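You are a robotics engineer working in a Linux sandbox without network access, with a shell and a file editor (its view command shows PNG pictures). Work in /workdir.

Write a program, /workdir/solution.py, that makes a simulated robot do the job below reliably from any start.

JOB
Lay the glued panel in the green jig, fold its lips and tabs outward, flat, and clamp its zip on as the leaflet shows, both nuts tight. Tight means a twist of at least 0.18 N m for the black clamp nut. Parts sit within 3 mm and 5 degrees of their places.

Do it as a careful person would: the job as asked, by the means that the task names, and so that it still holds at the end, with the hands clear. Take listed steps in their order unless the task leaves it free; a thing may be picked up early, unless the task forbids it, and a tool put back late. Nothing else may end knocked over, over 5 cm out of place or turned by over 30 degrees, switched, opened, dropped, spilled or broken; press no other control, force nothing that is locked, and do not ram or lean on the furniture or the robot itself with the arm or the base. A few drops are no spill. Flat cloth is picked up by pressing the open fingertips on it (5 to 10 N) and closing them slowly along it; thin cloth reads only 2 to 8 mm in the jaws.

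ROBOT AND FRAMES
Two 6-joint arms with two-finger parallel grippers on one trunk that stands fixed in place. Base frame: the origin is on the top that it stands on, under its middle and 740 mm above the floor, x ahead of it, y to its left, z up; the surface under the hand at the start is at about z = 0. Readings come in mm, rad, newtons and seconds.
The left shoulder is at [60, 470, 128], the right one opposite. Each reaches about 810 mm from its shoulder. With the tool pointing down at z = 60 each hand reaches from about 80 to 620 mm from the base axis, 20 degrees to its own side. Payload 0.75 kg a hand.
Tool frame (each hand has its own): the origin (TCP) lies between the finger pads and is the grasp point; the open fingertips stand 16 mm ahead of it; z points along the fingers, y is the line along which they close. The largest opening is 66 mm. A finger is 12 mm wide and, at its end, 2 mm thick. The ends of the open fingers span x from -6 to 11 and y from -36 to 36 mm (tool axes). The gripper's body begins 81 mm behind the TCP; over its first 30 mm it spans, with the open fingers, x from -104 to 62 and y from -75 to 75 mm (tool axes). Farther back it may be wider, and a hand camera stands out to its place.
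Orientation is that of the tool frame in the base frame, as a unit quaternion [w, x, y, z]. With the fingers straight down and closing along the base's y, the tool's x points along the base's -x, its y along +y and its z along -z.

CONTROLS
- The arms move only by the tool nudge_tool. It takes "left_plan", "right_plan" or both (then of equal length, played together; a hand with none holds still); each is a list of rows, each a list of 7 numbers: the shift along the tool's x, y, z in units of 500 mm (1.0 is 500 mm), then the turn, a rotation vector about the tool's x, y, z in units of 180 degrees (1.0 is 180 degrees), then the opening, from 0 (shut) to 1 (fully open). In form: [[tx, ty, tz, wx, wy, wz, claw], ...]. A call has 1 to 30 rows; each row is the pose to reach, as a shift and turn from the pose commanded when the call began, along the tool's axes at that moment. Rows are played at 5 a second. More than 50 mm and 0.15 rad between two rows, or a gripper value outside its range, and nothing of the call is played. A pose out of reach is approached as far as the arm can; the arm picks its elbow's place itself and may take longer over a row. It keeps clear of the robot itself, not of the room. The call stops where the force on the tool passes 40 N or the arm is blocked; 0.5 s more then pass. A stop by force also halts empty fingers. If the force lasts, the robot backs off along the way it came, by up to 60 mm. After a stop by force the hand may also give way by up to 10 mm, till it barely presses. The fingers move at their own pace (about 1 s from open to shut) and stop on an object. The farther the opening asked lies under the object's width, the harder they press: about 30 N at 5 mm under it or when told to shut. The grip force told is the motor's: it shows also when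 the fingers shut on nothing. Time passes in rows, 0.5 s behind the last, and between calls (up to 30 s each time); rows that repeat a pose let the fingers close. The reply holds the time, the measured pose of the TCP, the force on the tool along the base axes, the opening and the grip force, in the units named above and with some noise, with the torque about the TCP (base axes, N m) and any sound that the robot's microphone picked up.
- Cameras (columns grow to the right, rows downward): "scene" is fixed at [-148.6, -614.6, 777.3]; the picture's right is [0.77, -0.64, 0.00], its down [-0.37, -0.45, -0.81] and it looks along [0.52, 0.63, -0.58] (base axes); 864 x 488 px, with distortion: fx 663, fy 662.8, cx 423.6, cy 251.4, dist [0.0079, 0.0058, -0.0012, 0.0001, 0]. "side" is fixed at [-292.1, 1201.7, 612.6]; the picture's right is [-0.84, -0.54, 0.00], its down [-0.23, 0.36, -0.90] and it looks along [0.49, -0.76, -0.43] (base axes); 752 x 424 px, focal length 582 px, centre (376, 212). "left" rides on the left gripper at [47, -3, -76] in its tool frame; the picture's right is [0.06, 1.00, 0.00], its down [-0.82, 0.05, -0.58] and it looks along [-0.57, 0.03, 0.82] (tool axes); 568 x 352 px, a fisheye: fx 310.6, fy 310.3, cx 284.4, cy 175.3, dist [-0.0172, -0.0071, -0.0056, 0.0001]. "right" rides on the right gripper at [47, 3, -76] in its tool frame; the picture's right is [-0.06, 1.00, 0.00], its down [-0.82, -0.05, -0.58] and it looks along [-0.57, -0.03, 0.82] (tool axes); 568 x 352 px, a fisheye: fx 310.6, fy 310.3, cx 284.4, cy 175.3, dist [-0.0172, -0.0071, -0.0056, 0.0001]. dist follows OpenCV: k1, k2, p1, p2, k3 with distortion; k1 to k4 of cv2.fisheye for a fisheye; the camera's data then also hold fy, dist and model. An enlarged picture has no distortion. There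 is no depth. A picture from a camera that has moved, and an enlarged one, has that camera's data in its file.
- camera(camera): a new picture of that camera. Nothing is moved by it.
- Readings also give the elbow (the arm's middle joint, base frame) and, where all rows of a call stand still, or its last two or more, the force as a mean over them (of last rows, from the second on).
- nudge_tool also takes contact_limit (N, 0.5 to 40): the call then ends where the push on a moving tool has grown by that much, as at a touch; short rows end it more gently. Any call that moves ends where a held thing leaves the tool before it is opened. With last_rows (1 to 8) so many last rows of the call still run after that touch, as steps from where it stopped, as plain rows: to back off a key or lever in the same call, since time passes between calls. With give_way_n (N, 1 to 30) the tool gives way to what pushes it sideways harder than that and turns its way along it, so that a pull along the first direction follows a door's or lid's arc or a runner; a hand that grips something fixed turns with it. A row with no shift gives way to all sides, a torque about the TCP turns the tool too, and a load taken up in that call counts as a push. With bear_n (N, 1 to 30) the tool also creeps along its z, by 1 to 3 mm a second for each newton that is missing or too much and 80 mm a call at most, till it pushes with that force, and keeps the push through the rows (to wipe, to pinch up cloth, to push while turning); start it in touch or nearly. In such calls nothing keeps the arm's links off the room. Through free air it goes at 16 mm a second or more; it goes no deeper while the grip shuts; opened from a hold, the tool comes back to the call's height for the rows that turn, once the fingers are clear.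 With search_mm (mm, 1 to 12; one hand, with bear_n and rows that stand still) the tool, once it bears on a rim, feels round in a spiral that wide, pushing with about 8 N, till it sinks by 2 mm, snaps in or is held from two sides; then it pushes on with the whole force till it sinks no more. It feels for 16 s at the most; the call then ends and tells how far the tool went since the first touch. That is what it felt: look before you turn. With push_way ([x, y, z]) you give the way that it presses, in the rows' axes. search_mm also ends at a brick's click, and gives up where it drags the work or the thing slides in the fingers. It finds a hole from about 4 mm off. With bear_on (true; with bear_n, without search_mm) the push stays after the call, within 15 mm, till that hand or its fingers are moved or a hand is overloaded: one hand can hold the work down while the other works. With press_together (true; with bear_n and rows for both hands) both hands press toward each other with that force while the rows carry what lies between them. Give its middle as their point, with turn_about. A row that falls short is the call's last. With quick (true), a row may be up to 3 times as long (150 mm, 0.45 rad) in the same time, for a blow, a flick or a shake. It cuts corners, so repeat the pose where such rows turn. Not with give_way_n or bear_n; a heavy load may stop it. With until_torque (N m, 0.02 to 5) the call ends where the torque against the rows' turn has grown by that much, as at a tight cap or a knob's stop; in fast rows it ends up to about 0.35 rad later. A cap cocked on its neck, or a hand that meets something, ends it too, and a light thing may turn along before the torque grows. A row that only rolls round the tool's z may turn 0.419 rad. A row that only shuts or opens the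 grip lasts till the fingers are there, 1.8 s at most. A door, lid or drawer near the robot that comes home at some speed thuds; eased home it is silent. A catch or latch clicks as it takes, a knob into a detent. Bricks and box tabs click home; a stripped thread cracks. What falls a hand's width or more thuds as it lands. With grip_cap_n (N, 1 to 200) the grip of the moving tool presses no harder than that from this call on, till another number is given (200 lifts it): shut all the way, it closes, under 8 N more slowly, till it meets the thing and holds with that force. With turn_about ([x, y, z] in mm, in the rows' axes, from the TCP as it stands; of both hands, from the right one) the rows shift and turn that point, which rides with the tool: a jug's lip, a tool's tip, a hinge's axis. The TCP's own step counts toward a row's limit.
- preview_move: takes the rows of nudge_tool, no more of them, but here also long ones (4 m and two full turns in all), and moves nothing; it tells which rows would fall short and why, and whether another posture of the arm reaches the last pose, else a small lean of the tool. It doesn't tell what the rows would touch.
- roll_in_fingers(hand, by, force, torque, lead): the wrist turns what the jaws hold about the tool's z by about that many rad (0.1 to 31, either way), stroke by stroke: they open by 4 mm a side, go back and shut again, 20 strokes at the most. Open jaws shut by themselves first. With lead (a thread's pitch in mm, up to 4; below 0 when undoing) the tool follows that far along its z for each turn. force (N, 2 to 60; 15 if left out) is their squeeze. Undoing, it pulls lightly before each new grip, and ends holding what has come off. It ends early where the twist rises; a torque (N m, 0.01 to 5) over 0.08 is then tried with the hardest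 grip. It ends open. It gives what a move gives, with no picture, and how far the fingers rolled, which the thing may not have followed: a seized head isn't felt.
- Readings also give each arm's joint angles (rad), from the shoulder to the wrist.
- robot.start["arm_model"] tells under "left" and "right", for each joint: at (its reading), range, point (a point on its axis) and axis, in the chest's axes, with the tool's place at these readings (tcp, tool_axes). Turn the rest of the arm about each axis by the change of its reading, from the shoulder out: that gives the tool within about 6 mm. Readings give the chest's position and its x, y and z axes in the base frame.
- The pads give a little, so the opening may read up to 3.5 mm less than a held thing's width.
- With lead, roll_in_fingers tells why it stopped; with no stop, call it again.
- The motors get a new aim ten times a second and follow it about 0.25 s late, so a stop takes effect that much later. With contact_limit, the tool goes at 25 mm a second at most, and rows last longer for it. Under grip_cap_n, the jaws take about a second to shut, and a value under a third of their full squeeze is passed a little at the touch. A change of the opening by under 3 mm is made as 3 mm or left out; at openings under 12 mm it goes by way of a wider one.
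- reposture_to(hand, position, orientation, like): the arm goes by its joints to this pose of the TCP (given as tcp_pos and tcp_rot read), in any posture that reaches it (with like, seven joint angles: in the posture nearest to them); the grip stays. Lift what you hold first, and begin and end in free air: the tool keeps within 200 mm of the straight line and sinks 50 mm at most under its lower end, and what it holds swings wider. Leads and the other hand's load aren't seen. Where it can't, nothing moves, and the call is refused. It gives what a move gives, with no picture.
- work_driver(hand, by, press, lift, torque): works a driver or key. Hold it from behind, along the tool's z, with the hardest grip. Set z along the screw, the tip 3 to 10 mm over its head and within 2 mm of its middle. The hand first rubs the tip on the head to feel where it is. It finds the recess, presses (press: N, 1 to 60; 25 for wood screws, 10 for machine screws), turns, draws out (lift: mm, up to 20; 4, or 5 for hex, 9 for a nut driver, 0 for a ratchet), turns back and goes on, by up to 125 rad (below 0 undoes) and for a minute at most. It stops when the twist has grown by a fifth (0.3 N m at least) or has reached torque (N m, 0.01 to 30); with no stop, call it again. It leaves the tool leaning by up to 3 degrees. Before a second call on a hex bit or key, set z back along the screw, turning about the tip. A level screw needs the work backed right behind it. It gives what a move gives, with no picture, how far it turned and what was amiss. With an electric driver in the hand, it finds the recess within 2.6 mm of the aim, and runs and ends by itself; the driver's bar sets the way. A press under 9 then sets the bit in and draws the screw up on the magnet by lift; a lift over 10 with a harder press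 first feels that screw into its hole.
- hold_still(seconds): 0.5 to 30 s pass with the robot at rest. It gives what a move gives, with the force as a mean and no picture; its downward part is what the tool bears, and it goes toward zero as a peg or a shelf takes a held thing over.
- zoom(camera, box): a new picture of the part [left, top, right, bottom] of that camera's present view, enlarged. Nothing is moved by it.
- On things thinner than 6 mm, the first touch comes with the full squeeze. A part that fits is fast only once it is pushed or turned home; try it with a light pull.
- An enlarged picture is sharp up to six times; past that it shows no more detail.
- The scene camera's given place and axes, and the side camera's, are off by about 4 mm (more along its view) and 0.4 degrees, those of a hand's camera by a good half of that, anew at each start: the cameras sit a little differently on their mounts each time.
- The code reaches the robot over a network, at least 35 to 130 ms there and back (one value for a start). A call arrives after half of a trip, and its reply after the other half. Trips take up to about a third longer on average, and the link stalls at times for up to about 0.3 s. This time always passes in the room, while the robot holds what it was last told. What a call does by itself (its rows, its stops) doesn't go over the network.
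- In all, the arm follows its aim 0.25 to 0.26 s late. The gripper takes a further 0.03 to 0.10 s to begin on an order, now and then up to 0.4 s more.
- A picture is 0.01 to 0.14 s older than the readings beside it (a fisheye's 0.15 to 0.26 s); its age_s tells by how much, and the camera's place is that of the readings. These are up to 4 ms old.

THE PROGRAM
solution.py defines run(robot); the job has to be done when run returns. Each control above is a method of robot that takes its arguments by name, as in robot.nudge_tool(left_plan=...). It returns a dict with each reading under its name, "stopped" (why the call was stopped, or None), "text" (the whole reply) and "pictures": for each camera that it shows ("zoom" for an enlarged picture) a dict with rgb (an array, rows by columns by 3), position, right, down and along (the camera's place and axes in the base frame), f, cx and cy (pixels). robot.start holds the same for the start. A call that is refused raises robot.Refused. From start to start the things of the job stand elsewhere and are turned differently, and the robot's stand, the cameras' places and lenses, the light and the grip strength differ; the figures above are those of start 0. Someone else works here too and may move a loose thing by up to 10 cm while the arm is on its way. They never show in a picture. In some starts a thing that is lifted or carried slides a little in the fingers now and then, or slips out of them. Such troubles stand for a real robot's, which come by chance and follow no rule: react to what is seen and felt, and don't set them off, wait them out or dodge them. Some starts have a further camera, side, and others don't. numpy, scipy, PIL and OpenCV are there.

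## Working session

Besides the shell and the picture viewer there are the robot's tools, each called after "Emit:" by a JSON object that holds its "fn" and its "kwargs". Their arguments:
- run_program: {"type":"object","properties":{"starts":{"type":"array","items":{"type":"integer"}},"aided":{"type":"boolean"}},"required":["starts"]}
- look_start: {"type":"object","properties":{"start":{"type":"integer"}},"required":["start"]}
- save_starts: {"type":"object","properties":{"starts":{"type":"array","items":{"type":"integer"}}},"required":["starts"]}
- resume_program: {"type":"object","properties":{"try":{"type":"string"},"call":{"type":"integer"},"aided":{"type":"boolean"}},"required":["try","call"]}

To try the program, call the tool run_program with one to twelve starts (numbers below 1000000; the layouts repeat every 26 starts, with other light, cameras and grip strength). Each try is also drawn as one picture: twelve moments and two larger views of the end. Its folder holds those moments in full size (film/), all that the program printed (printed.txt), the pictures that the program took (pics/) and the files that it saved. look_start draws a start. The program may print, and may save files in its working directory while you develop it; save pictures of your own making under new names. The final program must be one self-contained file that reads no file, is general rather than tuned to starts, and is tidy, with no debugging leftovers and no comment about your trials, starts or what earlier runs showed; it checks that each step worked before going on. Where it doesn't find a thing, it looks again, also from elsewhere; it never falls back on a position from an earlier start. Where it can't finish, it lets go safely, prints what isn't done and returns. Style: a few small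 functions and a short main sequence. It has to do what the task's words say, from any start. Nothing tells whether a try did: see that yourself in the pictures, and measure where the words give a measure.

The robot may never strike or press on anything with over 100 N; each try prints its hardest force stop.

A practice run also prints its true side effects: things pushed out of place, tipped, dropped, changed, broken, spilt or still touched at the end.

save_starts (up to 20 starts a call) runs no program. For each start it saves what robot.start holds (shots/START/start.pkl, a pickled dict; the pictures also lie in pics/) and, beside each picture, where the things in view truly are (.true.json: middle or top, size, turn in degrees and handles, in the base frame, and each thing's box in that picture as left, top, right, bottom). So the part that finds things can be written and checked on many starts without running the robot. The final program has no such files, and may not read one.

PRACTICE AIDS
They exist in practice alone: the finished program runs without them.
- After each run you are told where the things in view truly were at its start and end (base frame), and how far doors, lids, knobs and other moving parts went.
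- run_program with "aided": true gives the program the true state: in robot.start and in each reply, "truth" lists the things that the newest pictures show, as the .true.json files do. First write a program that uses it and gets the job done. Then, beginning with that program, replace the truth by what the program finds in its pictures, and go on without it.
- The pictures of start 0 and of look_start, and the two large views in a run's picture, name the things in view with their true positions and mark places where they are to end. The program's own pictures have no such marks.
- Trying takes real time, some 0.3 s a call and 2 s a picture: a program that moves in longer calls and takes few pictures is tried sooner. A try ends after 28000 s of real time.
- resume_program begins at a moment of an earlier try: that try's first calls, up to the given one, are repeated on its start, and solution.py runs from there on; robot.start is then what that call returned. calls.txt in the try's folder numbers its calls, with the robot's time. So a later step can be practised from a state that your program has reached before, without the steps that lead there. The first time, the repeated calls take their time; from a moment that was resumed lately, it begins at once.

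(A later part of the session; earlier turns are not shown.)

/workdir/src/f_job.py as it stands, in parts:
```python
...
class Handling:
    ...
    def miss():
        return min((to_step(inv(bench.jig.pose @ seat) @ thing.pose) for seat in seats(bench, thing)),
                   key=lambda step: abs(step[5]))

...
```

```bash
cd /workdir && cat src/g_nuts.py src/h_main.py dev.py e3.py; cat tb.sh tl.sh
```

```text
# ---------------------------------------------------------------- the nuts

NUT_OPENING = 38.0
TIGHT, SNUG = .27, .38                                # N m at the wrist, whose own friction takes .05: the least, the aim
HAND = np.array([(x, side * y, z) for side in (1, -1) for left, right, y, z in      # its outside, open round a nut
                 [(-3, 9, 23, 16), (-10, 16, 29, -2), (-26, 32, 44, -46), (-104, 70, 75, -81), (-104, 70, 25, -81)]
                 for x in np.linspace(left, right, 5)])


def slide_out(arm, top, distance):
    """Shut fingertips press on a nut's top, behind its middle lest it tip, and slide it along -x."""
    def at(x, z):
        return fingertips(top, x=7 + x, z=z, yaw=-90)

    arm.travel(at(0, 9), 0)
    arm.settle(at(0, 9))
    arm.touch(at(0, -2))
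    note('drag', (arm.tool() - at(0, 0))[:3, 3], arm.force, '')  #DEV
    arm.move(at(0, -4), at(-distance, -4), pace=4, free=False)
    note('dragged', (arm.tool() - at(-distance, 0))[:3, 3], arm.force, [(t['centre'], t.get('tilt')) for t in ROBOT.last.get('truth', []) if 'nut' in t['name']])  #DEV
    arm.move(shift(z=20) @ arm.tool(), pace=8)


def clear_notch(bench):
    """A nut in the jig's notch would be shut in by the panel."""
    arm, nut, notch = bench.use(bench.left), bench.nuts[0], bench.jig.pose @ shift(-100)
    for _ in range(5):
        go_to_view(arm, notch, 90, [0])
        picture = arm.take()
        bench.fit_jig(arm, picture, widest=11)
        found = any(recognise(bench, arm, picture, nut, T, .35) for T in sightings(arm, picture, nut, 0, notch[:2, 3], 36))
        show(arm, picture, [bench.jig, nut], 'notch')  #DEV
        nut.known = False
        if not found:
            return
        nut.rests_at(0)
        x, y, _ = (inv(notch) @ nut.pose)[:3, 3]
        slide_out(arm, notch @ shift(x, y, NUT.height), x + 60)
    raise Failed("a nut can't be got out of the jig's notch")


def crowding(bench, nut, tool):
    """How close the hand comes to the jig, to the other nut and to the leaflet, whose ends may lie just beside the nut."""
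    points = apply(inv(bench.jig.pose) @ tool, HAND)
    x, y, z = points.T
    here, other = [(inv(bench.jig.pose) @ n.pose)[:2, 3] for n in sorted(bench.nuts, key=lambda n: n is not nut)]
    end = np.clip(abs(here[1]) - 40, 165, 260) if here[0] > LEAFLET_FOOT else 260
    gaps = [np.maximum(.8 * (LEAFLET_FOOT + LEAFLET_SLOPE * z - x), abs(y) - end),
            np.maximum([outside_jig(point) for point in points], z - BAR_TOP),
            np.maximum(norm(points[:, :2] - other, axis=1) - 14, z - NUT.height)]
    return sum(np.maximum(25 - gap.min(), 0) ** 2 for gap in gaps) / 20


def nut_seat(bench, arm, stud, grasp):
    """The stud's pose, turned so that the arm gets there easily with a nut in this grasp; None if it doesn't."""
    ahead = arm.azimuth(bench.jig.pose @ stud @ DOWN) - yaw_of(bench.jig.pose) + 90
    ways = [stud @ turn('z', ahead + side * yaw) for yaw in range(0, 151, 30) for side in (1, -1)]
    return next((seat for bend in (30, 16) for seat in ways
                 if arm.reaches(bench.jig.pose @ seat @ shift(z=STUD_TOP + 15) @ grasp, bend)), None)


def choose_nut_grasp(bench, nut, stud, tried):
    """The roomiest way to take the nut.  Its frame is turned so that the fingers close along its x."""
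    grasps = {lean: grasp_at(NUT, 8 * np.sin(rad(lean)), -90, lean) for lean in range(-30, 21, 10)}
    poses = {yaw: shift(*nut.pose[:3, 3]) @ turn('z', yaw + 90) for yaw in range(-180, 180, 15)}
    for arm in (bench.left, bench.right):
        options = [(crowding(bench, nut, poses[yaw] @ grasps[lean]) + abs(wrap(yaw - arm.azimuth(nut.pose @ DOWN))) / 150
                    + abs(lean) / 8 + 20 * sum(abs(wrap(yaw - other, 180)) < 25 for other in tried), yaw, lean)
                   for yaw in poses for lean in grasps]
        for _, yaw, lean in sorted(options):
            if all(arm.reaches(shift(z=z) @ poses[yaw] @ grasps[lean]) for z in (0, 35)):
                seat = nut_seat(bench, arm, stud, grasps[lean])
                if seat is not None:
                    note('grasp nut', yaw, lean, _, arm.name)  #DEV
                    nut.put(poses[yaw], [1, 1, .3, .05, .05, .05])
                    return bench.use(arm), grasps[lean], seat, yaw
    raise Failed('no arm reaches both a nut and its stud')


def put_on_stud(bench, arm, nut, seat):
    """Slip the held nut over the stud, down to where the thread begins, and let go of it."""
    slip_over_stud(bench, arm, nut, HANDLING[NUT], lambda z: bench.jig.pose @ seat @ shift(z=z) @ inv(nut.local))
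    arm.grip(NUT_OPENING)
    nut.put(bench.jig.pose @ seat @ shift(z=STUD_TOP - 7), [.5, .5, 3, .1, .1, .1])
    bench.stack.add(nut)


def around(bench, stud, yaw):
    """The tool on the stud's axis, with the fingertips just above the bar."""
    return shift(*apply(bench.jig.pose @ stud, (0, 0, BAR_TOP + 3.5 + TIP_Z))) @ turn('z', yaw) @ DOWN


def take_hold(bench, arm, stud):
    """Wind the open hand back, centre it on the stud, and shut it on the nut."""
    arm.roll(arm.joints[5] - 2.4)
    arm.settle(around(bench, stud, yaw_of(arm.tool() @ DOWN)), within=1.2)
    arm.grip(0, grip_cap_n=30)
    if not arm.holds(HANDLING[NUT].width):
        raise Failed('there is no nut on the stud')


def is_tight(arm):
    """Turn on in small steps; whether the twist gets high enough and stays so."""
    twists = [0, 0, 0]
    while len(twists) < 25 and np.mean(twists[-3:]) < SNUG:
        arm.roll(.035)
        twists.append(arm.twist)
    note('twists', twists)  #DEV
    return np.mean(twists[-3:]) > TIGHT


def screw_down(bench, stud):
    """Turn the nut on this stud stroke by stroke till it is tight."""
    arm = bench.use(bench.left)
    start = around(bench, stud, yaw_of(arm.tool() @ DOWN))
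    if norm((start - arm.tool())[:2, 3]) > 15:
        arm.travel(shift(z=25) @ start, NUT_OPENING)
        arm.settle(shift(z=25) @ start, within=1.2)
    arm.move(start, pace=4, opening=NUT_OPENING)
    for _ in range(14):
        take_hold(bench, arm, stud)
        tight = not arm.roll(4.8, until_torque=.12) and is_tight(arm)
        note('stroke', round(arm.joints[5], 2), st(inv(bench.jig.pose @ stud) @ arm.tool())[:3], arm.width, arm.force, arm.twist, tight)  #DEV
        arm.free_wrist(NUT_OPENING)
        if tight:
            return arm.move(shift(z=30) @ arm.tool(), pace=8)
    raise Failed("the nut doesn't get tight")


def fetch_nut(bench, nut, stud):
    """Find a nut and put it on a stud.  The other one is looked for first, so that the hand keeps clear of it."""
    tried = []
    for other in bench.nuts:
        if other is not nut and not other.known:
            locate(bench, other)
    for _ in range(8):
        locate(bench, nut)
        if norm((inv(bench.jig.pose @ stud) @ nut.pose)[:2, 3]) < 6:
            return bench.stack.add(nut)
        arm, grasp, seat, yaw = choose_nut_grasp(bench, nut, stud, tried)
        tried = [] if carry(bench, arm, nut, grasp, lambda: put_on_stud(bench, arm, nut, seat)) else tried + [yaw]
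        if nut in bench.stack:
            return
    raise Failed("a nut can't be put on its stud")


def fasten(bench, nut, stud):
    bench.stack.discard(nut)
    fetch_nut(bench, nut, stud)
    screw_down(bench, stud)


# ---------------------------------------------------------------- the job

def succeeds(bench, step, *arguments):
    """Give a step three tries; after a failed one the hands let go and rise."""
    for _ in range(3):
        try:
            step(bench, *arguments)
            return True
        except (Failed, bench.robot.Refused, np.linalg.LinAlgError) as trouble:
            print('Trouble:', trouble)
            note('setback', trouble)  #DEV
            for arm in (bench.left, bench.right):
                with suppress(Failed, bench.robot.Refused):
                    let_go(arm)
    return False


def run(robot):
    bench = Bench(robot)
    bench = prepare(bench)  #DEV
    steps = [('find the jig', survey), ('clear its notch', clear_notch), ('lay the panel and fold its flaps', lay_and_fold)]
    steps += [(f'lay the {part.name}', lay, part) for part in (bench.zip, bench.frame, bench.pad, bench.bar)]
    steps += [('put on and tighten the left nut', fasten, bench.nuts[0], shift(y=STUD_Y)),
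              ('put on and tighten the right nut', fasten, bench.nuts[1], shift(y=-STUD_Y))]
    steps = steps[FIRST:LAST]  #DEV
    while steps and succeeds(bench, *steps[0][1:]):
        save(bench, steps[0][0])  #DEV
        steps.pop(0)
    for arm in (bench.left, bench.right):
        succeeds(bench, Bench.park, arm)
    print('Not done: ' + '; '.join(step[0] for step in steps) if steps else 'The zip is clamped and both nuts are tight.')
    finish(bench, steps)  #DEV


# ---- dev helpers (not in final)
import pickle, json, time, glob
np.set_printoptions(precision=2, suppress=True, linewidth=200)
LOG=open('log.txt','a'); ROBOT=None
def note(*a):
    print(f'[{ROBOT.n}]',*a,file=LOG); LOG.flush()
log=note
def overlay(camera,picture,things,name,sc=2):
    im=cv2.resize(np.clip(picture.rgb[:,:,::-1],0,255).astype(np.uint8),None,fx=sc,fy=sc,interpolation=cv2.INTER_CUBIC)
    for t in things:
        T=inv(camera.eye(picture))@t.pose
        for o in t.model.outlines:
            P=apply(T,o.seen_from(inv(T)[:3,3]))
            for u,v in (picture.project(P[P[:,2]>5])+.5)*sc-.5:
                if abs(u)<5000 and abs(v)<5000: cv2.circle(im,(int(u*16),int(v*16)),16,(255,0,255),-1,cv2.LINE_AA,4)
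    if name: cv2.imwrite(name,im)
    return im
def show(camera,picture,things,name): overlay(camera,picture,things,f'{ROBOT.n:03d}_{name}.jpg')
def tpose(t): return shift(t['centre'][0],t['centre'][1],t['foot_top_z'][0])@turn('z',t['yaw']+90)
def st(T):
    s=to_step(T); return np.r_[s[:3],np.degrees(s[3:])]
TN=dict(panel='glued purse panel',zip='black zip',frame='white stiffener frame',pad='red press pad',bar='press bar',nut='black clamp nut')
def truth(arm,thing):
    ts=[t for t in ROBOT.last.get('truth',[]) if t['name']==TN[thing.name]]
    if not ts: return ''
    t=min(ts,key=lambda t:norm(np.array(t['centre'])-thing.pose[:3,3])); return f"TRUE {t['centre']} y{t['yaw']} t{t.get('tilt')} {t.get('foot_top_z')}"
class Rec:
    """robot proxy: counts calls, keeps the replies"""
    def __init__(s,robot): s.r=robot; s.last=s.first=s.start=robot.start; s.Refused=robot.Refused; s.n=0; s.calls=[]; s.truth={t["name"]:t for t in robot.start.get("truth",[])}
    def __getattr__(s,k):
        f=getattr(s.r,k)
        def g(**kw):
            r=f(**kw); s.n+=1; s.calls.append((k,kw,r)); s.last=r
            for t in r.get('truth',[]): s.truth[t['name']]=t
            return r
        return g
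    def dump(s): pickle.dump(dict(start=s.start,calls=s.calls),open('rec.pkl','wb'))
job=run; FIRST,LAST=0,None
def prepare(b): return b
def finish(b,steps):
    b.robot.camera(camera='scene'); note('FINISH', [s[0] for s in steps])
    if steps: import builtins; builtins.print('NOT DONE',steps[0][0])
def main(robot): job(robot)
def run(robot):
    global ROBOT
    ROBOT=robot=Rec(robot)
    global print
    import builtins,traceback
    print=lambda *a,**k: builtins.print(*a,**k) if 'file' in k else None
    try: main(robot)
    except Exception as e: note(traceback.format_exc()); builtins.print('FAILED',repr(e))
    finally: robot.dump()
def parts(b): return [b.belief]+b.belief.parts
def save(b,tag=''):
    S=[]
    for o in parts(b):
        S.append({k:v for k,v in o.__dict__.items() if isinstance(v,(np.ndarray,float,int,bool,np.floating,np.bool_))})
        S[-1]['_holder']=getattr(getattr(o,'holder',None),'name',None)
    pickle.dump(dict(S=S,start=ROBOT.first,n=ROBOT.n,truth=ROBOT.truth,stack=[parts(b).index(t) for t in b.stack],extra={k:v for k,v in b.__dict__.items() if k=='rests'}),open(f'ck_{ROBOT.n}.pkl','wb')); note('checkpoint',tag)
def resume(robot,run,call):
    D=pickle.load(open(f'/workdir/runs/{run}/ck_{call}.pkl','rb')); now=robot.start; robot.start=robot.first=D['start']; robot.n=D['n']; robot.truth=D['truth']
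    b=Bench(robot)
    for o,S in zip(parts(b),D['S']):
        h=S.pop('_holder'); o.__dict__.update(S)
        if isinstance(o,Thing): o.holder=getattr(b,h) if h else None
    b.stack={parts(b)[k] for k in D['stack']}; b.__dict__.update(D['extra'])
    if 'left_tcp_rot' in now: b.left.read(now); b.right.read(now)
    return b
def snap(robot,cam,name,box=None):
    r=robot.zoom(camera=cam,box=box)['pictures']['zoom'] if box else robot.camera(camera=cam)['pictures'][cam]
    cv2.imwrite(f'{robot.n:03d}_{name}.jpg',np.asarray(r['rgb'])[:,:,::-1])
def zoom_on(robot,cam,P,half,name):
    pic=Picture(robot.start['pictures'][cam]); T=inv(pic.told); u,v=pic.project(apply(T,np.array(P,float))); r=half*pic.lens['f']/apply(T,np.array(P,float))[2]
    W,H=pic.size; snap(robot,cam,name,[int(max(u-r,0)),int(max(v-r*.6,0)),int(min(u+r,W)),int(min(v+r*.6,H))])
def lips(robot): return [t['now'] for k,t in sorted(robot.truth.items()) if 'now' in t]
#!/bin/bash
# troubles of a run
for d in /workdir/runs/$1_*; do grep -H -E "trouble|setback|Traceback|Error" $d/log.txt | sed -E 's/.*runs\///; s/\/log.txt//; s/the commanded pose.*one//; s/ +/ /g; s/the (left|right) hand was stopped: stopped in//' | cut -c1-${2:-170}; done
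#!/bin/bash
# tl.sh run from to [pattern] [width]
awk -F']' -v a=$2 -v b=$3 '{n=substr($1,2)+0; if(n>=a && n<=b) print}' /workdir/runs/$1/log.txt | grep -E "${4:-.}" | grep -v '  touch' | sed -E 's/ +/ /g; s/\[ /[/g; s/\.0([],])/\1/g; s/the commanded pose.*one//; s/the (left|right) hand was stopped: (stopped in)?//' | cut -c1-${5:-170}
```

```bash
cd /workdir && for r in 068 069 072 073; do for d in runs/${r}_*; do grep -B1 -E '\] miss' $d/log.txt | grep -v '^--' | paste - - | sed -E 's/ +/ /g' | awk -v d=$(basename $d) '{print d, $0}'; done; done > /tmp/miss.txt; wc -l /tmp/miss.txt; python3 - <<'E'
import re
rows=[]
for l in open('/tmp/miss.txt'):
    m=re.search(r'miss \[(.*?)\]',l); v=[float(x) for x in m.group(1).split()]
    t=re.search(r'TRUE \[(.*?)\] y(\S+) t(\S+) \[(.*?)\]',l)
    s=re.search(r'over stud \[(.*?)\]',l); s=[float(x) for x in s.group(1).split()]
    kind='nut' if abs(s[1])>100 else 'bar'
    rows.append((kind,v[2],round((v[0]**2+v[1]**2)**.5,1),l.split()[0],s[2],t.group(3) if t else None,t.group(4) if t else None))
for k in ('nut','bar'):
    R=sorted(r for r in rows if r[0]==k)
    print(k,len(R))
    for r in R[:3]+R[-22:]: print(r)
E
```

```text
156 /tmp/miss.txt
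nut 105
('nut', -1.09, 0.7, '072_start172', 43.28, '0', '46.0, 61.0')
('nut', -0.82, 0.9, '073_start186', 43.57, '0', '46.0, 61.0')
('nut', -0.35, 1.4, '073_start189', 44.01, '0', '46.0, 61.0')
('nut', 1.59, 0.5, '069_start143', 45.99, '0', '46.0, 61.0')
('nut', 1.62, 0.3, '068_start134', 46.01, '0', '46.0, 61.0')
('nut', 1.62, 0.6, '068_start137', 46.02, '0', '46.0, 61.0')
('nut', 1.65, 0.2, '073_start185', 45.98, '0', '46.0, 61.0')
('nut', 1.67, 0.6, '068_start135', 46.07, '0', '46.0, 61.0')
('nut', 1.78, 0.6, '072_start170', 46.15, '0', '46.0, 61.0')
('nut', 1.92, 2.1, '073_start183', 46.31, '0', '46.0, 61.0')
('nut', 2.13, 0.5, '072_start166', 46.51, '0', '46.0, 61.0')
('nut', 2.26, 0.6, '072_start168', 46.64, '0', '46.0, 61.0')
('nut', 2.46, 0.6, '068_start130', 46.86, '0', '46.0, 61.0')
('nut', 2.48, 0.7, '069_start156', 46.86, '0', '46.0, 61.0')
('nut', 2.84, 0.5, '069_start157', 47.2, '0', '46.0, 61.0')
('nut', 3.29, 0.5, '073_start182', 47.65, '0', '46.0, 61.0')
('nut', 3.55, 0.8, '073_start183', 47.94, '0', '46.0, 61.0')
('nut', 4.06, 4.4, '072_start166', 48.42, '36', '45.0, 74.0')
('nut', 4.38, 1.7, '073_start190', 48.79, '2', '53.0, 69.0')
('nut', 6.06, 3.7, '072_start166', 50.43, '38', '47.0, 76.0')
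('nut', 6.68, 5.1, '073_start190', 51.05, '13', '49.0, 72.0')
('nut', 7.57, 4.2, '068_start140', 51.87, '7', '51.0, 70.0')
('nut', 8.04, 2.0, '072_start171', 52.49, '5', '52.0, 70.0')
('nut', 9.42, 1.8, '073_start183', 53.81, '1', '53.0, 69.0')
('nut', 10.98, 3.7, '073_start185', 55.31, '1', '55.0, 71.0')
bar 51
('bar', -3.53, 0.5, '069_start144', 40.86, '0', '41.0, 51.0')
('bar', -1.8, 1.1, '069_start159', 42.6, '0', '43.0, 52.0')
('bar', -1.67, 0.9, '073_start182', 42.73, '1', '43.0, 53.0')
('bar', 0.01, 1.0, '072_start174', 44.41, '1', '45.0, 54.0')
('bar', 0.08, 0.5, '068_start141', 44.48, '0', '44.0, 53.0')
('bar', 0.08, 0.7, '068_start134', 44.48, '0', '45.0, 53.0')
('bar', 0.13, 0.5, '073_start191', 44.54, '0', '44.0, 54.0')
('bar', 0.19, 1.6, '069_start147', 44.61, '1', '44.0, 55.0')
('bar', 0.26, 0.9, '069_start145', 44.65, '0', '45.0, 54.0')
('bar', 0.27, 0.3, '072_start173', 44.67, '0', '45.0, 54.0')
('bar', 0.28, 0.3, '072_start166', 44.68, '0', '44.0, 54.0')
('bar', 0.29, 0.9, '072_start163', 44.68, '0', '45.0, 53.0')
('bar', 0.32, 1.1, '072_start171', 44.71, '0', '45.0, 54.0')
('bar', 0.34, 0.4, '073_start193', 44.74, '0', '45.0, 54.0')
('bar', 0.42, 0.2, '073_start190', 44.83, '0', '45.0, 55.0')
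('bar', 0.43, 0.1, '072_start168', 44.82, '0', '45.0, 55.0')
('bar', 0.62, 0.8, '069_start158', 45.02, '0', '45.0, 54.0')
('bar', 0.62, 1.1, '069_start157', 45.02, '0', '44.0, 55.0')
('bar', 0.72, 1.0, '068_start130', 45.14, '0', '45.0, 54.0')
('bar', 0.99, 1.0, '068_start131', 45.39, '0', '45.0, 55.0')
('bar', 1.11, 0.5, '068_start137', 45.52, '0', '45.0, 55.0')
('bar', 3.23, 0.9, '068_start133', 47.65, '1', '47.0, 58.0')
('bar', 8.62, 1.1, '073_start184', 53.03, '0', '54.0, 62.0')
('bar', 8.63, 2.1, '068_start140', 52.99, '1', '53.0, 62.0')
('bar', 8.66, 1.9, '068_start132', 52.98, '0', '54.0, 62.0')
```

```bash
cd /workdir && grep -n -E 'miss' runs/073_start190/log.txt | head; awk '/\] miss/{c++} {print}' runs/073_start190/log.txt | grep -B14 -E '\] miss' | sed -E 's/ +/ /g' | cut -c1-220 | tail -62
```

```text
245:[288] miss [0.1  0.13 0.42]
297:[335] miss [ 0.56 -0.28  1.19]
331:[419] miss [ 2.59 -4.41  6.68]
341:[434] miss [ 0.1  -1.73  4.38]
382:[477] miss [ 1.37 -1.29  0.84]
[286] touch 7.0 9.0 [ 2.5 -1.3 3.7]
[287] touch 10.1 11.2 [ 2.5 -1.9 3.3]
[288] over stud [ 0.13 0.14 44.83 0.04 -0.02 -0.26] [ 0. -0.6 -3.4] TRUE [335.0, 215.0, 50.0] y-90.0 t0 [45.0, 55.0]
[288] miss [0.1 0.13 0.42]
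--
[316] touch 14.0 14.7 [2.4 0.7 4.5]
[317] touch 17.5 19.3 [3.8 0.6 3.2]
[318] down [ 1.69 0.19 0.3 0.04 0.67 -0. ] [ 0.2 -0.4 -1.7] tips 1.6940014538295785
[319] grip 25.3 17.9 TRUE [480.0, 526.0, 8.0] y110.0 t0 [0.0, 15.0]
[320] lifted 25.3 TRUE [478.0, 525.0, 27.0] y110.0 t0 [20.0, 35.0]
[322] jig 1.5 17/20 e12/12 s0.10
[322] in hand 0.8333333333333334 0.1 10/12 e10/12 s-0.01 [ 0.49 -0.02 18.09 126.97 126.97 0.71] in jig [ 1.89 133.92 66.14 0.06 -0.34 66.35] TRUE [337.0, 349.0, 74.0] y42.0 t0 [66.0, 81.0]
[330] jig 0.3 21/21 e12/12 s0.05
[330] in hand 1.0 0.0 12/12 e12/12 s0.00 [ 0.51 -0.02 18.01 126.95 126.95 0.85] in jig [ -0.86 135.44 57.81 0.07 -0. 66.47] TRUE [334.0, 351.0, 65.0] y42.0 t0 [58.0, 73.0]
[331] touch 3.5 3.2 [1.8 0.5 5.2]
[332] touch 7.0 4.4 [ 1.7 -2. 11.8]
[333] touch 10.5 9.2 [ 3.5 -1.7 5.7]
[334] touch 14.0 12.5 [ 3.8 -1.2 8.3]
[335] over stud [ 0.6 134.74 45.59 -0.02 -0.13 66.4 ] [ 4.3 -1. -0.5] TRUE [335.0, 350.0, 53.0] y42.0 t0 [46.0, 61.0]
[335] miss [ 0.56 -0.28 1.19]
--
[400] touch 17.5 18.3 [ 0. -2.3 5.2]
[401] touch 19.9 20.3 [-1.9 5.7 2.3]
[402] down [ 1.09 -1.92 -0.35 0.11 0.09 0.04] [ 2.3 -4.6 0.8] tips 2.3442946990744638
[403] grip 26.9 18.3 TRUE [179.0, 235.0, 8.0] y-156.0 t0 [0.0, 15.0]
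[404] lifted 26.9 TRUE [178.0, 236.0, 26.0] y-156.0 t1 [18.0, 33.0]
[406] jig 0.3 54/54 e22/22 s-0.03
[406] in hand 0.9166666666666666 0.0 12/12 e11/12 s-0.00 [ 1.83 -0.02 18.63 127.23 127.23 0.1 ] in jig [ -3.49 -133.91 65.76 0.25 0.43 34.85] TRUE [332.0, 82.0, 74.0] y-91.0 t1 [66.0, 81.0]
[414] jig 0.4 48/54 e20/21 s-0.01
[414] in hand 0.8333333333333334 0.0 11/12 e10/12 s0.00 [ 1.86 -0.03 18.62 -127.22 -127.22 0.15] in jig [ 0.14 -136. 57.6 0.14 -0.33 35.46] TRUE [335.0, 79.0, 65.0] y-91.0 t1 [58.0, 73.0]
[415] touch 3.5 3.8 [ 1.7 -2.9 5.2]
[416] touch 7.0 4.2 [ 0. -0.2 9.3]
[417] touch 10.5 5.7 [ 5.3 -9.7 13.7]
[418] touch 14.0 6.3 [ 4.5 -5.5 13.6]
[419] over stud [ 2.84 -139.74 51.05 -1.2 -0.44 35.22] [-4.7 6.2 -2.2] TRUE [338.0, 76.0, 60.0] y-87.0 t13 [49.0, 72.0]
[419] miss [ 2.59 -4.41 6.68]
[421] jig 0.4 49/51 e20/21 s-0.05
[421] in hand 0.9166666666666666 0.9 11/12 e11/12 s-0.07 [ 0.75 0.02 20.42 -126.52 -126.52 1.66] in jig [ 0.87 -136.33 64.69 1.37 0.36 34.82] TRUE [335.0, 80.0, 76.0] y-88.0 t14 [64.0, 88.0]
[429] jig 0.3 49/53 e21/22 s0.00
[429] in hand 0.9166666666666666 0.1 11/12 e11/12 s-0.01 [ 0.72 0.06 20.71 -125.85 -125.85 3.06] in jig [ 0.29 -135.56 56.4 1.31 -0.03 35.23] TRUE [334.0, 81.0, 68.0] y-87.0 t12 [56.0, 79.0]
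[430] touch 3.5 3.2 [ 8.8 -13.8 0. ]
[431] touch 7.0 5.3 [ 3.3 -2.4 5. ]
[432] touch 10.5 7.5 [ 4.9 -8.6 13.6]
[433] touch 14.0 7.6 [ 3.5 -8.1 15.8]
[434] over stud [ 0.28 -137.03 48.79 -0.94 -0.24 35.28] [ 4.5 -3.8 1.2] TRUE [334.0, 80.0, 61.0] y-76.0 t2 [53.0, 69.0]
[434] miss [ 0.1 -1.73 4.38]
--
[463] touch 22.2 17.2 [ 1.6 1.8 15.9]
[464] touch 23.8 17.3 [ 2.2 2.7 17.5]
[465] down [ 0.16 0.79 -1.77 -0.28 -0.23 -0.21] [ 3.4 -3.8 3. ] tips 3.6049293745259448
[466] grip 27.0 19.4 TRUE [246.0, 81.0, 28.0] y43.0 t0 [20.0, 35.0]
[467] lifted 27.0 TRUE [246.0, 81.0, 45.0] y43.0 t1 [38.0, 53.0]
[469] jig 0.4 42/43 e14/14 s-0.17
[469] in hand 1.0 0.5 14/14 e12/12 s0.04 [ 7.34 0.18 18.28 -116.13 -116.1 20.82] in jig [ -0.36 -134.63 69.37 -0.05 0.15 34.98] TRUE [334.0, 82.0, 78.0] y123.0 t1 [70.0, 86.0]
[472] jig 0.2 44/48 e15/17 s-0.05
[472] in hand 0.9166666666666666 0.3 14/14 e11/12 s0.02 [ 7.79 0.12 17.52 -115.36 -115.25 21.75] in jig [ -0.11 -134.84 57.9 1.07 0.63 35.27] TRUE [334.0, 82.0, 66.0] y123.0 t1 [58.0, 74.0]
[473] touch 3.5 4.0 [ 2.5 -2.3 5.3]
[474] touch 7.0 5.6 [ 4.3 -4.1 6. ]
[475] touch 10.5 9.3 [ 2. -2.8 4.5]
[476] touch 14.0 12.7 [ 3.9 -2.2 13.6]
[477] over stud [ 1.35 -136.29 45.24 0.03 0.05 35.44] [-2.1 1.1 -5. ] TRUE [336.0, 80.0, 53.0] y123.0 t0 [46.0, 61.0]
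[477] miss [ 1.37 -1.29 0.84]
```

```bash
cd /workdir && cat jb.py; grep -B12 -E '\] miss' runs/072_start166/log.txt | sed -E 's/ +/ /g' | cut -c1-220 | tail -56
```

```text
import pickle,sys,numpy as np,types
src=open('solution.py').read().split('# ---- dev helpers')[0]
M=types.ModuleType('m'); exec(compile(src,'s','exec'),M.__dict__); M.note=lambda*a:None
np.set_printoptions(precision=2,suppress=True,linewidth=200)
def series(run,hand='left'):
    R=pickle.load(open(f'runs/{run}/rec.pkl','rb'))
    class Rb: start=R['start']
    b=M.Bench(Rb); arm=getattr(b,hand)
    C=arm.forward(arm.joints)[0]; qc=arm.joints.copy(); out=[]
    for n,(k,kw,r) in enumerate(R['calls'],1):
        if k=='nudge_tool' and hand+'_plan' in kw:
            arm.read(r); rows=np.array(kw[hand+'_plan'])
            if r['stopped']: qc=arm.joints.copy(); C=arm.forward(qc)[0]
            else:
                for row in rows:
                    qc=arm.inverse(C@M.from_step(row[:6]*(500,500,500,np.pi,np.pi,np.pi)),qc)
                C=arm.forward(qc)[0]
            out.append((n,len(rows),np.degrees(arm.joints),np.degrees(qc),r[hand+'_gripper_width'],r[hand+'_contact_force'],r[hand+'_tcp_pos']))
    return out
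if __name__=='__main__':
    last=None
    for n,nr,q,qc,w,f,p in series(sys.argv[1]):
        if int(sys.argv[2])<=n<=int(sys.argv[3]): print(n,nr,'dq',q-last,'cmd-q',qc-q,w,p)
        last=q
[263] in hand 0.9166666666666666 0.0 11/12 e11/12 s0.01 [ 0.8 0.14 16.43 116.12 116.16 21.15] in jig [ -0.12 134.39 58.37 -0.51 0.31 52.38] TRUE [286.0, 300.0, 64.0] y-50.0 t1 [56.0, 72.0]
[264] touch 3.5 3.6 [ 1.4 -0.5 4.6]
[265] touch 7.0 7.4 [ 0.9 -1.4 5. ]
[266] touch 10.5 11.2 [1.4 0.6 7.6]
[267] touch 13.3 11.4 [ 0.7 -2. 13.1]
[268] touch 15.9 12.0 [-1. -1.8 14.9]
[269] over stud [ 0.51 134.74 46.51 -0.17 -0.14 52.35] [-5.4 3.1 -0.7] TRUE [286.0, 300.0, 53.0] y-55.0 t0 [46.0, 61.0]
[269] miss [ 0.46 -0.23 2.13]
--
[333] jig 0.4 55/55 e30/30 s-0.00
[333] in hand 1.0 0.1 12/12 e12/12 s-0.02 [ 1.73 0.09 18.47 127.23 127.23 0.11] in jig [ 16.38 -127.04 74.17 0.34 -0.06 26.79] TRUE [302.0, 38.0, 82.0] y26.0 t0 [75.0, 90.0]
[341] jig 0.2 62/65 e29/29 s-0.06
[341] in hand 1.0 0.0 12/12 e12/12 s-0.00 [ 1.72 0.09 18.52 -127.12 -127.12 0.38] in jig [ 0.86 -135.5 58.52 0.37 0.29 26.74] TRUE [286.0, 30.0, 66.0] y26.0 t1 [59.0, 74.0]
[342] touch 3.5 3.1 [-3. 7.3 0.9]
[343] touch 7.0 4.2 [ 7.2 -13.9 0.4]
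[344] touch 10.5 5.0 [ 6.8 -14.2 2.9]
[345] touch 14.0 6.9 [ 1.8 -3.2 9.4]
[346] touch 17.5 9.0 [ 5.7 -12.4 13.1]
[347] touch 21.0 12.8 [ 1.3 -1.8 6.2]
[348] touch 22.4 13.5 [ 2.4 -5.4 7.3]
[349] over stud [ 2.4 -138.9 44.92 -1.51 -0.5 26.54] [ 0. -1.9 0.7] TRUE [287.0, 26.0, 56.0] y25.0 t38 [41.0, 71.0]
[349] miss [ 2.13 -3.47 0.55]
[351] jig 1.3 63/65 e28/30 s-0.10
[351] in hand 0.0 0.8 2/14 e2/12 s-0.01 [ 1.72 0.09 18.52 -127.12 -127.12 0.38] in jig [ 1.23 -135.05 69.27 -0.31 -0.08 26.55] TRUE [287.0, 30.0, 80.0] y25.0 t39 [65.0, 95.0]
[359] jig 0.4 65/66 e29/29 s-0.06
[359] in hand 0.0 0.7 4/14 e3/12 s0.02 [ 1.71 0.09 18.52 -127.12 -127.12 0.38] in jig [ 1.17 -134.77 58.06 -0.02 -0.18 26.62] TRUE [287.0, 30.0, 69.0] y25.0 t40 [54.0, 84.0]
[360] touch 3.5 3.1 [ 1.3 -2.4 5. ]
[361] touch 7.0 5.9 [ 3.8 -8. 8.6]
[362] touch 10.5 6.8 [ 4.1 -6.6 9.4]
[363] touch 14.0 7.6 [ 3.7 -8. 10.7]
[364] over stud [ 1.31 -138.86 50.43 -1.16 -0.25 26.55] [-1.9 6.1 -1.7] TRUE [287.0, 26.0, 62.0] y25.0 t38 [47.0, 76.0]
[364] miss [ 1.14 -3.52 6.06]
[366] jig 0.7 68/69 e31/31 s-0.08
[366] in hand 0.0 0.3 3/14 e3/12 s-0.00 [ 1.71 0.09 18.51 -127.12 -127.12 0.38] in jig [ -0.38 -134.75 67.55 0.06 0.05 26.77] TRUE [285.0, 30.0, 78.0] y25.0 t40 [63.0, 93.0]
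[372] jig 0.1 62/65 e29/29 s-0.05
[372] in hand 0.0 0.2 3/14 e3/12 s-0.00 [ 1.69 0.1 18.49 -127.12 -127.12 0.38] in jig [ -0.06 -135.06 56.68 0.13 0.01 26.57] TRUE [285.0, 30.0, 67.0] y25.0 t40 [53.0, 82.0]
[373] touch 3.5 2.4 [ 1.2 -3. 4.2]
[374] touch 7.0 4.1 [ 4.9 -9.7 13. ]
[375] touch 10.5 6.2 [ 6. -12.7 9.5]
[376] touch 14.0 7.9 [ 3.2 -5.3 4.6]
[377] over stud [ 2.24 -139.38 48.42 -1.72 -0.37 26.62] [ 2.1 -4.7 -0.2] TRUE [288.0, 26.0, 59.0] y25.0 t36 [45.0, 74.0]
[377] miss [ 1.99 -3.87 4.06]
--
[401] lifted 26.6 TRUE [168.0, 360.0, 27.0] y18.0 t1 [20.0, 35.0]
[403] jig 0.3 57/57 e30/30 s-0.11
[403] in hand 0.9166666666666666 0.0 11/12 e11/12 s-0.00 [ 3.55 0.09 17.32 127.11 127.11 0.37] in jig [ 16.57 -126.53 67.8 0.5 0.14 26.12] TRUE [302.0, 39.0, 75.0] y13.0 t0 [68.0, 83.0]
[411] jig 0.3 62/65 e28/28 s-0.07
[411] in hand 1.0 0.0 12/12 e12/12 s-0.00 [ 3.52 0.06 17.41 127.19 127.19 0.14] in jig [ -0.71 -135.44 57.55 0.1 0.63 26.65] TRUE [285.0, 30.0, 65.0] y14.0 t0 [58.0, 73.0]
[412] touch 3.5 3.8 [ 2.3 -2. 4.5]
[413] touch 7.0 7.0 [ 1.6 -3.1 6.1]
[414] touch 10.5 10.4 [ 1.1 -2.1 4.4]
[415] touch 13.2 12.0 [ 7. -14.3 2. ]
[416] touch 14.3 12.1 [ 1.2 -3.8 11. ]
[417] touch 15.4 12.3 [-1.1 0.4 8.2]
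[418] over stud [ 0.58 -135.3 45.32 -0.36 -0.08 26.69] [-3.9 6. -4.8] TRUE [286.0, 30.0, 53.0] y12.0 t0 [46.0, 61.0]
[418] miss [ 0.54 -0.2 0.94]
```

```bash
cd /workdir && python3 jb.py 072_start166 334 349 | cut -c1-200; echo; python3 jb.py 072_start166 404 418 | cut -c1-200; echo;  python3 jb.py 073_start190 407 419 | cut -c1-200
```

```text
334 8 dq [-0.07  0.81  1.64 -0.09 -2.91  1.59] cmd-q [ 0.96 -1.64  1.52  0.2  -0.71 -0.97] 27.0 [303.1, 30.3, 75.2]
335 4 dq [ 0.85 -0.12  0.92  0.13 -0.58  0.01] cmd-q [ 0.95 -1.72  1.06  0.16 -0.32 -0.88] 27.0 [295.1, 28.7, 71.5]
336 4 dq [ 0.61 -0.06 -0.16 -0.01  0.2   0.21] cmd-q [ 0.85 -1.75  1.2   0.22 -0.47 -0.99] 27.0 [290.5, 26.1, 72.8]
337 4 dq [ 0.24 -0.01 -0.13  0.01  0.18  0.1 ] cmd-q [ 0.87 -1.63  1.17  0.26 -0.54 -1.11] 27.0 [288.6, 25.1, 73.5]
338 4 dq [ 0.31  0.02 -0.12 -0.04  0.1  -0.07] cmd-q [ 0.72 -1.66  1.16  0.34 -0.47 -0.99] 27.0 [286.4, 23.7, 73.9]
339 4 dq [-0.03 -0.03 -0.01  0.35  0.29 -0.08] cmd-q [ 0.69 -1.61  1.05  0.28 -0.7  -1.06] 27.0 [285.2, 24.2, 74.1]
340 4 dq [-0.02 -0.02 -0.07  0.04 -0.23 -0.01] cmd-q [ 0.68 -1.61  1.2   0.33 -0.61 -1.12] 27.0 [285.7, 23.2, 74.7]
342 2 dq [-0.01  0.3   0.12 -0.16 -0.5  -0.02] cmd-q [ 0.84 -0.77  1.98  0.23 -1.05 -0.96] 27.0 [286.6, 22.7, 71.5]
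343 3 dq [ 0.01  0.    0.22  0.03 -0.54  0.06] cmd-q [ 0.86 -2.9   2.32  0.48 -1.26 -0.86] 27.0 [286.8, 21.8, 70.4]
344 4 dq [-0.   -0.24  0.58  0.01 -0.68  0.01] cmd-q [ 0.9  -2.57  2.29  0.32 -1.32 -0.84] 27.0 [286.6, 22.1, 69.6]
345 5 dq [ 0.07 -0.13  0.63 -0.11 -1.47  0.18] cmd-q [ 0.87 -0.15  2.2   0.14 -0.58 -0.99] 27.0 [287.2, 20.0, 67.7]
346 6 dq [ 0.05  0.05  0.37 -0.11 -0.89 -0.22] cmd-q [ 0.86 -0.09  2.36  0.19 -0.43 -1.14] 27.0 [287.7, 18.8, 65.5]
347 7 dq [ 0.01 -0.    0.74  0.05 -0.67 -0.07] cmd-q [ 0.89  0.02  2.13  0.24 -0.49 -0.64] 27.0 [286.8, 20.0, 61.8]
348 6 dq [ 0.01  0.06  0.03 -0.    0.02  0.04] cmd-q [ 0.89 -0.    2.3   0.07 -0.37 -0.67] 27.0 [286.6, 20.2, 61.1]
349 1 dq [ 0.03 -0.02 -0.   -0.07  0.01  0.08] cmd-q [ 0.63 -1.63  1.11  0.36 -0.6  -1.15] 27.0 [286.6, 20.2, 61.3]

404 8 dq [-0.13  0.14  0.93 -0.04 -1.79  1.98] cmd-q [ 1.01 -1.44  1.35  0.22 -0.86 -0.68] 26.3 [304.3, 29.4, 77.0]
405 4 dq [ 1.02  0.03  0.37 -0.11 -0.48  0.6 ] cmd-q [ 0.89 -1.43  1.28  0.33 -0.45 -1.02] 26.3 [296.7, 25.3, 74.9]
406 4 dq [ 0.45 -0.    0.32 -0.03  0.23  0.13] cmd-q [ 0.93 -1.4   1.11  0.42 -0.67 -1.12] 26.3 [292.2, 25.6, 73.3]
407 4 dq [ 0.28  0.01 -0.13  0.12 -0.19 -0.14] cmd-q [ 0.96 -1.41  1.3   0.37 -0.54 -1.01] 26.3 [290.2, 23.1, 73.9]
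408 4 dq [ 0.38 -0.03  0.2  -0.03  0.33  0.23] cmd-q [ 0.79 -1.37  1.2   0.43 -0.9  -1.21] 26.3 [286.4, 23.6, 73.2]
409 4 dq [-0.04  0.03 -0.06  0.2  -0.55 -0.37] cmd-q [ 0.75 -1.44  1.35  0.55 -0.58 -1.1 ] 26.3 [287.1, 21.4, 73.2]
410 4 dq [-0.   -0.03  0.17  0.52  0.08 -0.1 ] cmd-q [ 0.71 -1.38  1.19  0.2  -0.57 -1.07] 26.3 [285.1, 21.6, 72.5]
412 2 dq [-0.01  0.23  0.35 -0.22 -0.65 -0.05] cmd-q [ 0.9  -0.4   1.74  0.24 -0.83 -0.78] 26.3 [286.0, 21.7, 68.7]
413 2 dq [ 0.02  0.2   0.28  0.01 -0.43  0.02] cmd-q [ 0.92 -0.46  1.9   0.07 -1.05 -0.72] 26.3 [285.7, 21.7, 65.5]
414 2 dq [-0.02  0.27  0.21 -0.06 -0.52  0.12] cmd-q [ 0.97 -0.61  2.12 -0.03 -1.17 -0.76] 26.3 [286.2, 21.4, 62.1]
415 2 dq [ 0.12 -0.31  0.85 -0.29 -0.96  0.29] cmd-q [ 0.89 -2.35  1.6   0.13 -0.71 -0.98] 26.3 [285.9, 21.8, 60.6]
416 2 dq [-0.02 -0.06  0.12  0.02 -0.17 -0.1 ] cmd-q [ 0.92 -0.03  1.61  0.06 -0.75 -1.26] 26.3 [286.0, 21.8, 60.5]
417 2 dq [ 0.02  0.    0.04 -0.05 -0.07  0.02] cmd-q [ 0.92  0.02  1.69  0.06 -0.88 -0.89] 26.3 [286.0, 21.8, 60.3]
418 1 dq [ 0.   -0.01 -0.   -0.    0.01 -0.  ] cmd-q [ 0.71 -1.4   1.22  0.35 -0.61 -1.09] 26.3 [286.0, 21.8, 60.4]

407 5 dq [ 0.01  0.85  0.24 -0.02 -1.58  0.33] cmd-q [ 0.58 -1.46  0.96  0.48 -0.63 -0.76] 26.9 [334.0, 76.4, 76.1]
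408 4 dq [ 0.1  -0.03  0.   -0.64  0.32  0.4 ] cmd-q [ 0.56 -1.39  0.88  0.7  -0.78 -0.95] 26.9 [334.3, 78.2, 76.3]
409 4 dq [-0.17  0.   -0.06  0.72  0.   -0.34] cmd-q [ 0.6  -1.42  0.94  0.28 -0.81 -0.91] 26.9 [333.8, 77.3, 76.7]
410 4 dq [ 0.06  0.02 -0.11 -0.41  0.01 -0.1 ] cmd-q [ 0.58 -1.44  0.99  0.4  -0.77 -0.76] 26.9 [334.8, 77.4, 77.0]
411 4 dq [ 0.14  0.    0.03 -0.25 -0.41  0.22] cmd-q [ 0.49 -1.42  1.06  0.48 -0.51 -0.87] 26.9 [335.2, 76.2, 76.8]
412 4 dq [-0.13 -0.02  0.24  0.28  0.3  -0.22] cmd-q [ 0.51 -1.39  0.87  0.45 -0.69 -0.84] 26.9 [334.0, 78.1, 75.8]
413 4 dq [ 0.09  0.01 -0.06 -0.37 -0.33  0.62] cmd-q [ 0.5  -1.42  0.98  0.53 -0.48 -1.24] 26.9 [335.3, 77.2, 76.0]
415 2 dq [-0.06  0.32  0.25  0.33 -0.74 -0.2 ] cmd-q [ 0.47 -0.48  1.51  0.41 -0.69 -1.15] 26.9 [335.4, 76.1, 72.1]
416 2 dq [-0.    0.01  0.07 -0.04 -0.16 -0.45] cmd-q [ 0.41 -0.31  1.85  0.21 -1.13 -0.85] 26.9 [335.7, 76.0, 71.7]
417 4 dq [-0.03  0.02  0.29 -0.04 -1.07  0.04] cmd-q [ 0.38 -0.15  1.96  0.38 -0.65 -0.65] 26.6 [337.3, 74.4, 70.1]
418 5 dq [-0.03 -0.01  0.16  0.05 -0.4   0.11] cmd-q [ 0.34  0.05  2.2   0.74 -0.83 -0.96] 26.4 [337.7, 74.0, 69.4]
419 1 dq [-0.02  0.01 -0.03  0.02 -0.01  0.04] cmd-q [ 0.61 -1.42  0.93  0.5  -0.59 -1.06] 26.4 [337.9, 73.9, 69.5]
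```

```bash
cd /workdir && ./tl.sh 073_start191 40 200 'recognise|seated|released|aslant' 200; ls runs/073_start191 | head -40
```

```text
[58] released TRUE [305, 116, 21] y-90.0 t0 [20, 21]
[61] recognise panel left 2.5 53/76 e24/43 s0.04 True [298.68 112.3 29.19 -0.3 -0.32 0.04]
[63] aslant panel 12.5 68/90 e21/37 s-0.31 0.7271800101988781
[63] seated? panel [-2.79 -4.66 7.49 1.44 2.22 1.01] TRUE [305, 116, 21] y-90.0 t0 [20, 21]
[69] recognise panel left 0.1 64/81 e28/45 s-0.00 True [300.24 112.37 27.61 0.33 0.27 0.39]
[71] aslant panel 8.1 66/90 e20/37 s-0.25 0.7042325344212137
[71] seated? panel [-2.19 -4.19 6.42 1.46 2.06 1.02] TRUE [305, 116, 21] y-90.0 t0 [20, 21]
[92] recognise panel left 1.1 66/78 e32/44 s0.03 True [302.94 116.44 20.23 -0.01 -0.13 0.32]
[94] aslant panel 0.3 90/91 e38/38 s-0.03 0.9905660377358491
[94] seated? panel [0.04 0.61 0.27 -0.09 -0.49 0.09] TRUE [305, 115, 21] y-90.0 t0 [20, 21]
[120] recognise zip scene 4.1 88/140 e23/24 s0.52 True [283.51 -107.31 15.8 1.94 -1.11 76. ]
[120] recognise zip scene 10.9 77/140 e1/24 s0.84 False [260.09 -99.79 14.06 0.01 0. 75.01]
[120] recognise zip scene 6.6 51/140 e0/24 s0.65 False [314.97 -114.92 14.08 -0.01 -0.01 75.01]
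[120] recognise zip scene 2.4 72/125 e0/14 s0.35 False [382.53 -325.02 14.03 0.01 -0. -0. ]
[120] recognise zip scene 9.3 70/140 e4/24 s0.75 False [342.53 -122.27 13.97 -0. -0. 75.01]
[120] recognise zip scene 0.6 80/140 e1/24 s-0.14 False [232.51 -92.52 14.07 0. 0. 74.99]
[120] recognise zip scene 2.0 67/140 e2/24 s0.31 False [382.53 -297.51 14.06 0. -0. -0. ]
[120] recognise zip scene 0.1 59/140 e1/24 s-0.00 False [47.53 209.95 13.98 0.01 -0.01 -5. ]
[122] recognise zip right 0.5 140/140 e24/24 s-0.12 True [285.82 -104.24 12.98 0.19 0.06 75.49]
[150] released TRUE [336, 114, 25] y-90.0 t0 [23, 28]
[154] recognise zip left 0.3 96/96 e0/0 s-0.08 True [334.71 116.13 20.45 0.07 0.19 0.16]
[156] aslant zip 0.5 95/95 e0/0 s-0.06 1.0
[156] seated? zip [0.57 0.02 -0.42 0.06 0.97 -0.04] TRUE [336, 114, 25] y-90.0 t0 [23, 28]
[158] recognise frame scene 0.4 214/214 e32/32 s-0.07 True [271.63 -167.11 11.99 -0.82 0.41 75.35]
[158] recognise frame scene 0.7 164/214 e0/32 s-0.06 False [297.49 -174.98 14.06 -0. -0. 75. ]
[158] recognise frame scene 0.6 166/214 e2/32 s-0.07 False [242.49 -160. 13.91 -0. -0. 75. ]
[158] recognise frame scene 0.8 141/214 e3/32 s-0.05 False [324.99 -182.48 14.1 -0. -0. 75. ]
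[158] recognise frame scene 0.6 138/214 e2/32 s-0.06 False [214.98 -152.53 13.98 -0. 0. 75. ]
[158] recognise frame scene 1.1 115/214 e3/32 s-0.05 False [352.51 -189.95 14.04 -0. -0. 75. ]
[158] recognise frame scene 0.7 110/214 e3/32 s-0.07 False [187.49 -144.98 13.95 -0. -0. 75. ]
[158] recognise frame scene 3.0 62/214 e18/32 s0.19 True [255.34 117.82 15.84 4.21 -0.29 3.18]
[160] recognise frame right 0.1 214/214 e32/32 s-0.01 True [270.45 -167.64 13.27 0.19 -0.58 75.55]
[192] released TRUE [338, 116, 27] y-90.0 t1 [24, 30]
[196] recognise frame left 0.3 154/214 e31/32 s0.08 True [335.89 117.69 25.8 0.81 -0.09 -0.2 ]
[198] aslant frame 4.5 160/214 e31/32 s-0.12 0.8387706043956045
[198] seated? frame [1.38 1.24 1.76 1.24 2.5 -0.27] TRUE [338, 116, 27] y-90.0 t1 [24, 30]
005_calibrate.jpg
007_calibrate.jpg
009_calibrate.jpg
011_calibrate.jpg
013_calibrate.jpg
016_calibrate.jpg
018_calibrate.jpg
020_calibrate.jpg
022_calibrate.jpg
025_notch.jpg
029_examine_panel.jpg
031_pregrasp_panel.jpg
044_inhand_panel.jpg
052_inhand_panel.jpg
061_examine_panel.jpg
063_aslant_panel.jpg
065_pregrasp_panel.jpg
069_examine_panel.jpg
071_aslant_panel.jpg
073_pregrasp_panel.jpg
092_examine_panel.jpg
094_aslant_panel.jpg
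116_folded.jpg
118_folded.jpg
122_examine_zip.jpg
124_pregrasp_zip.jpg
134_inhand_zip.jpg
142_inhand_zip.jpg
154_examine_zip.jpg
156_aslant_zip.jpg
160_examine_frame.jpg
162_pregrasp_frame.jpg
175_inhand_frame.jpg
183_inhand_frame.jpg
196_examine_frame.jpg
198_aslant_frame.jpg
200_pregrasp_frame.jpg
212_inhand_frame.jpg
219_inhand_frame.jpg
230_examine_frame.jpg
```

View /workdir/runs/073_start191/061_examine_panel.jpg

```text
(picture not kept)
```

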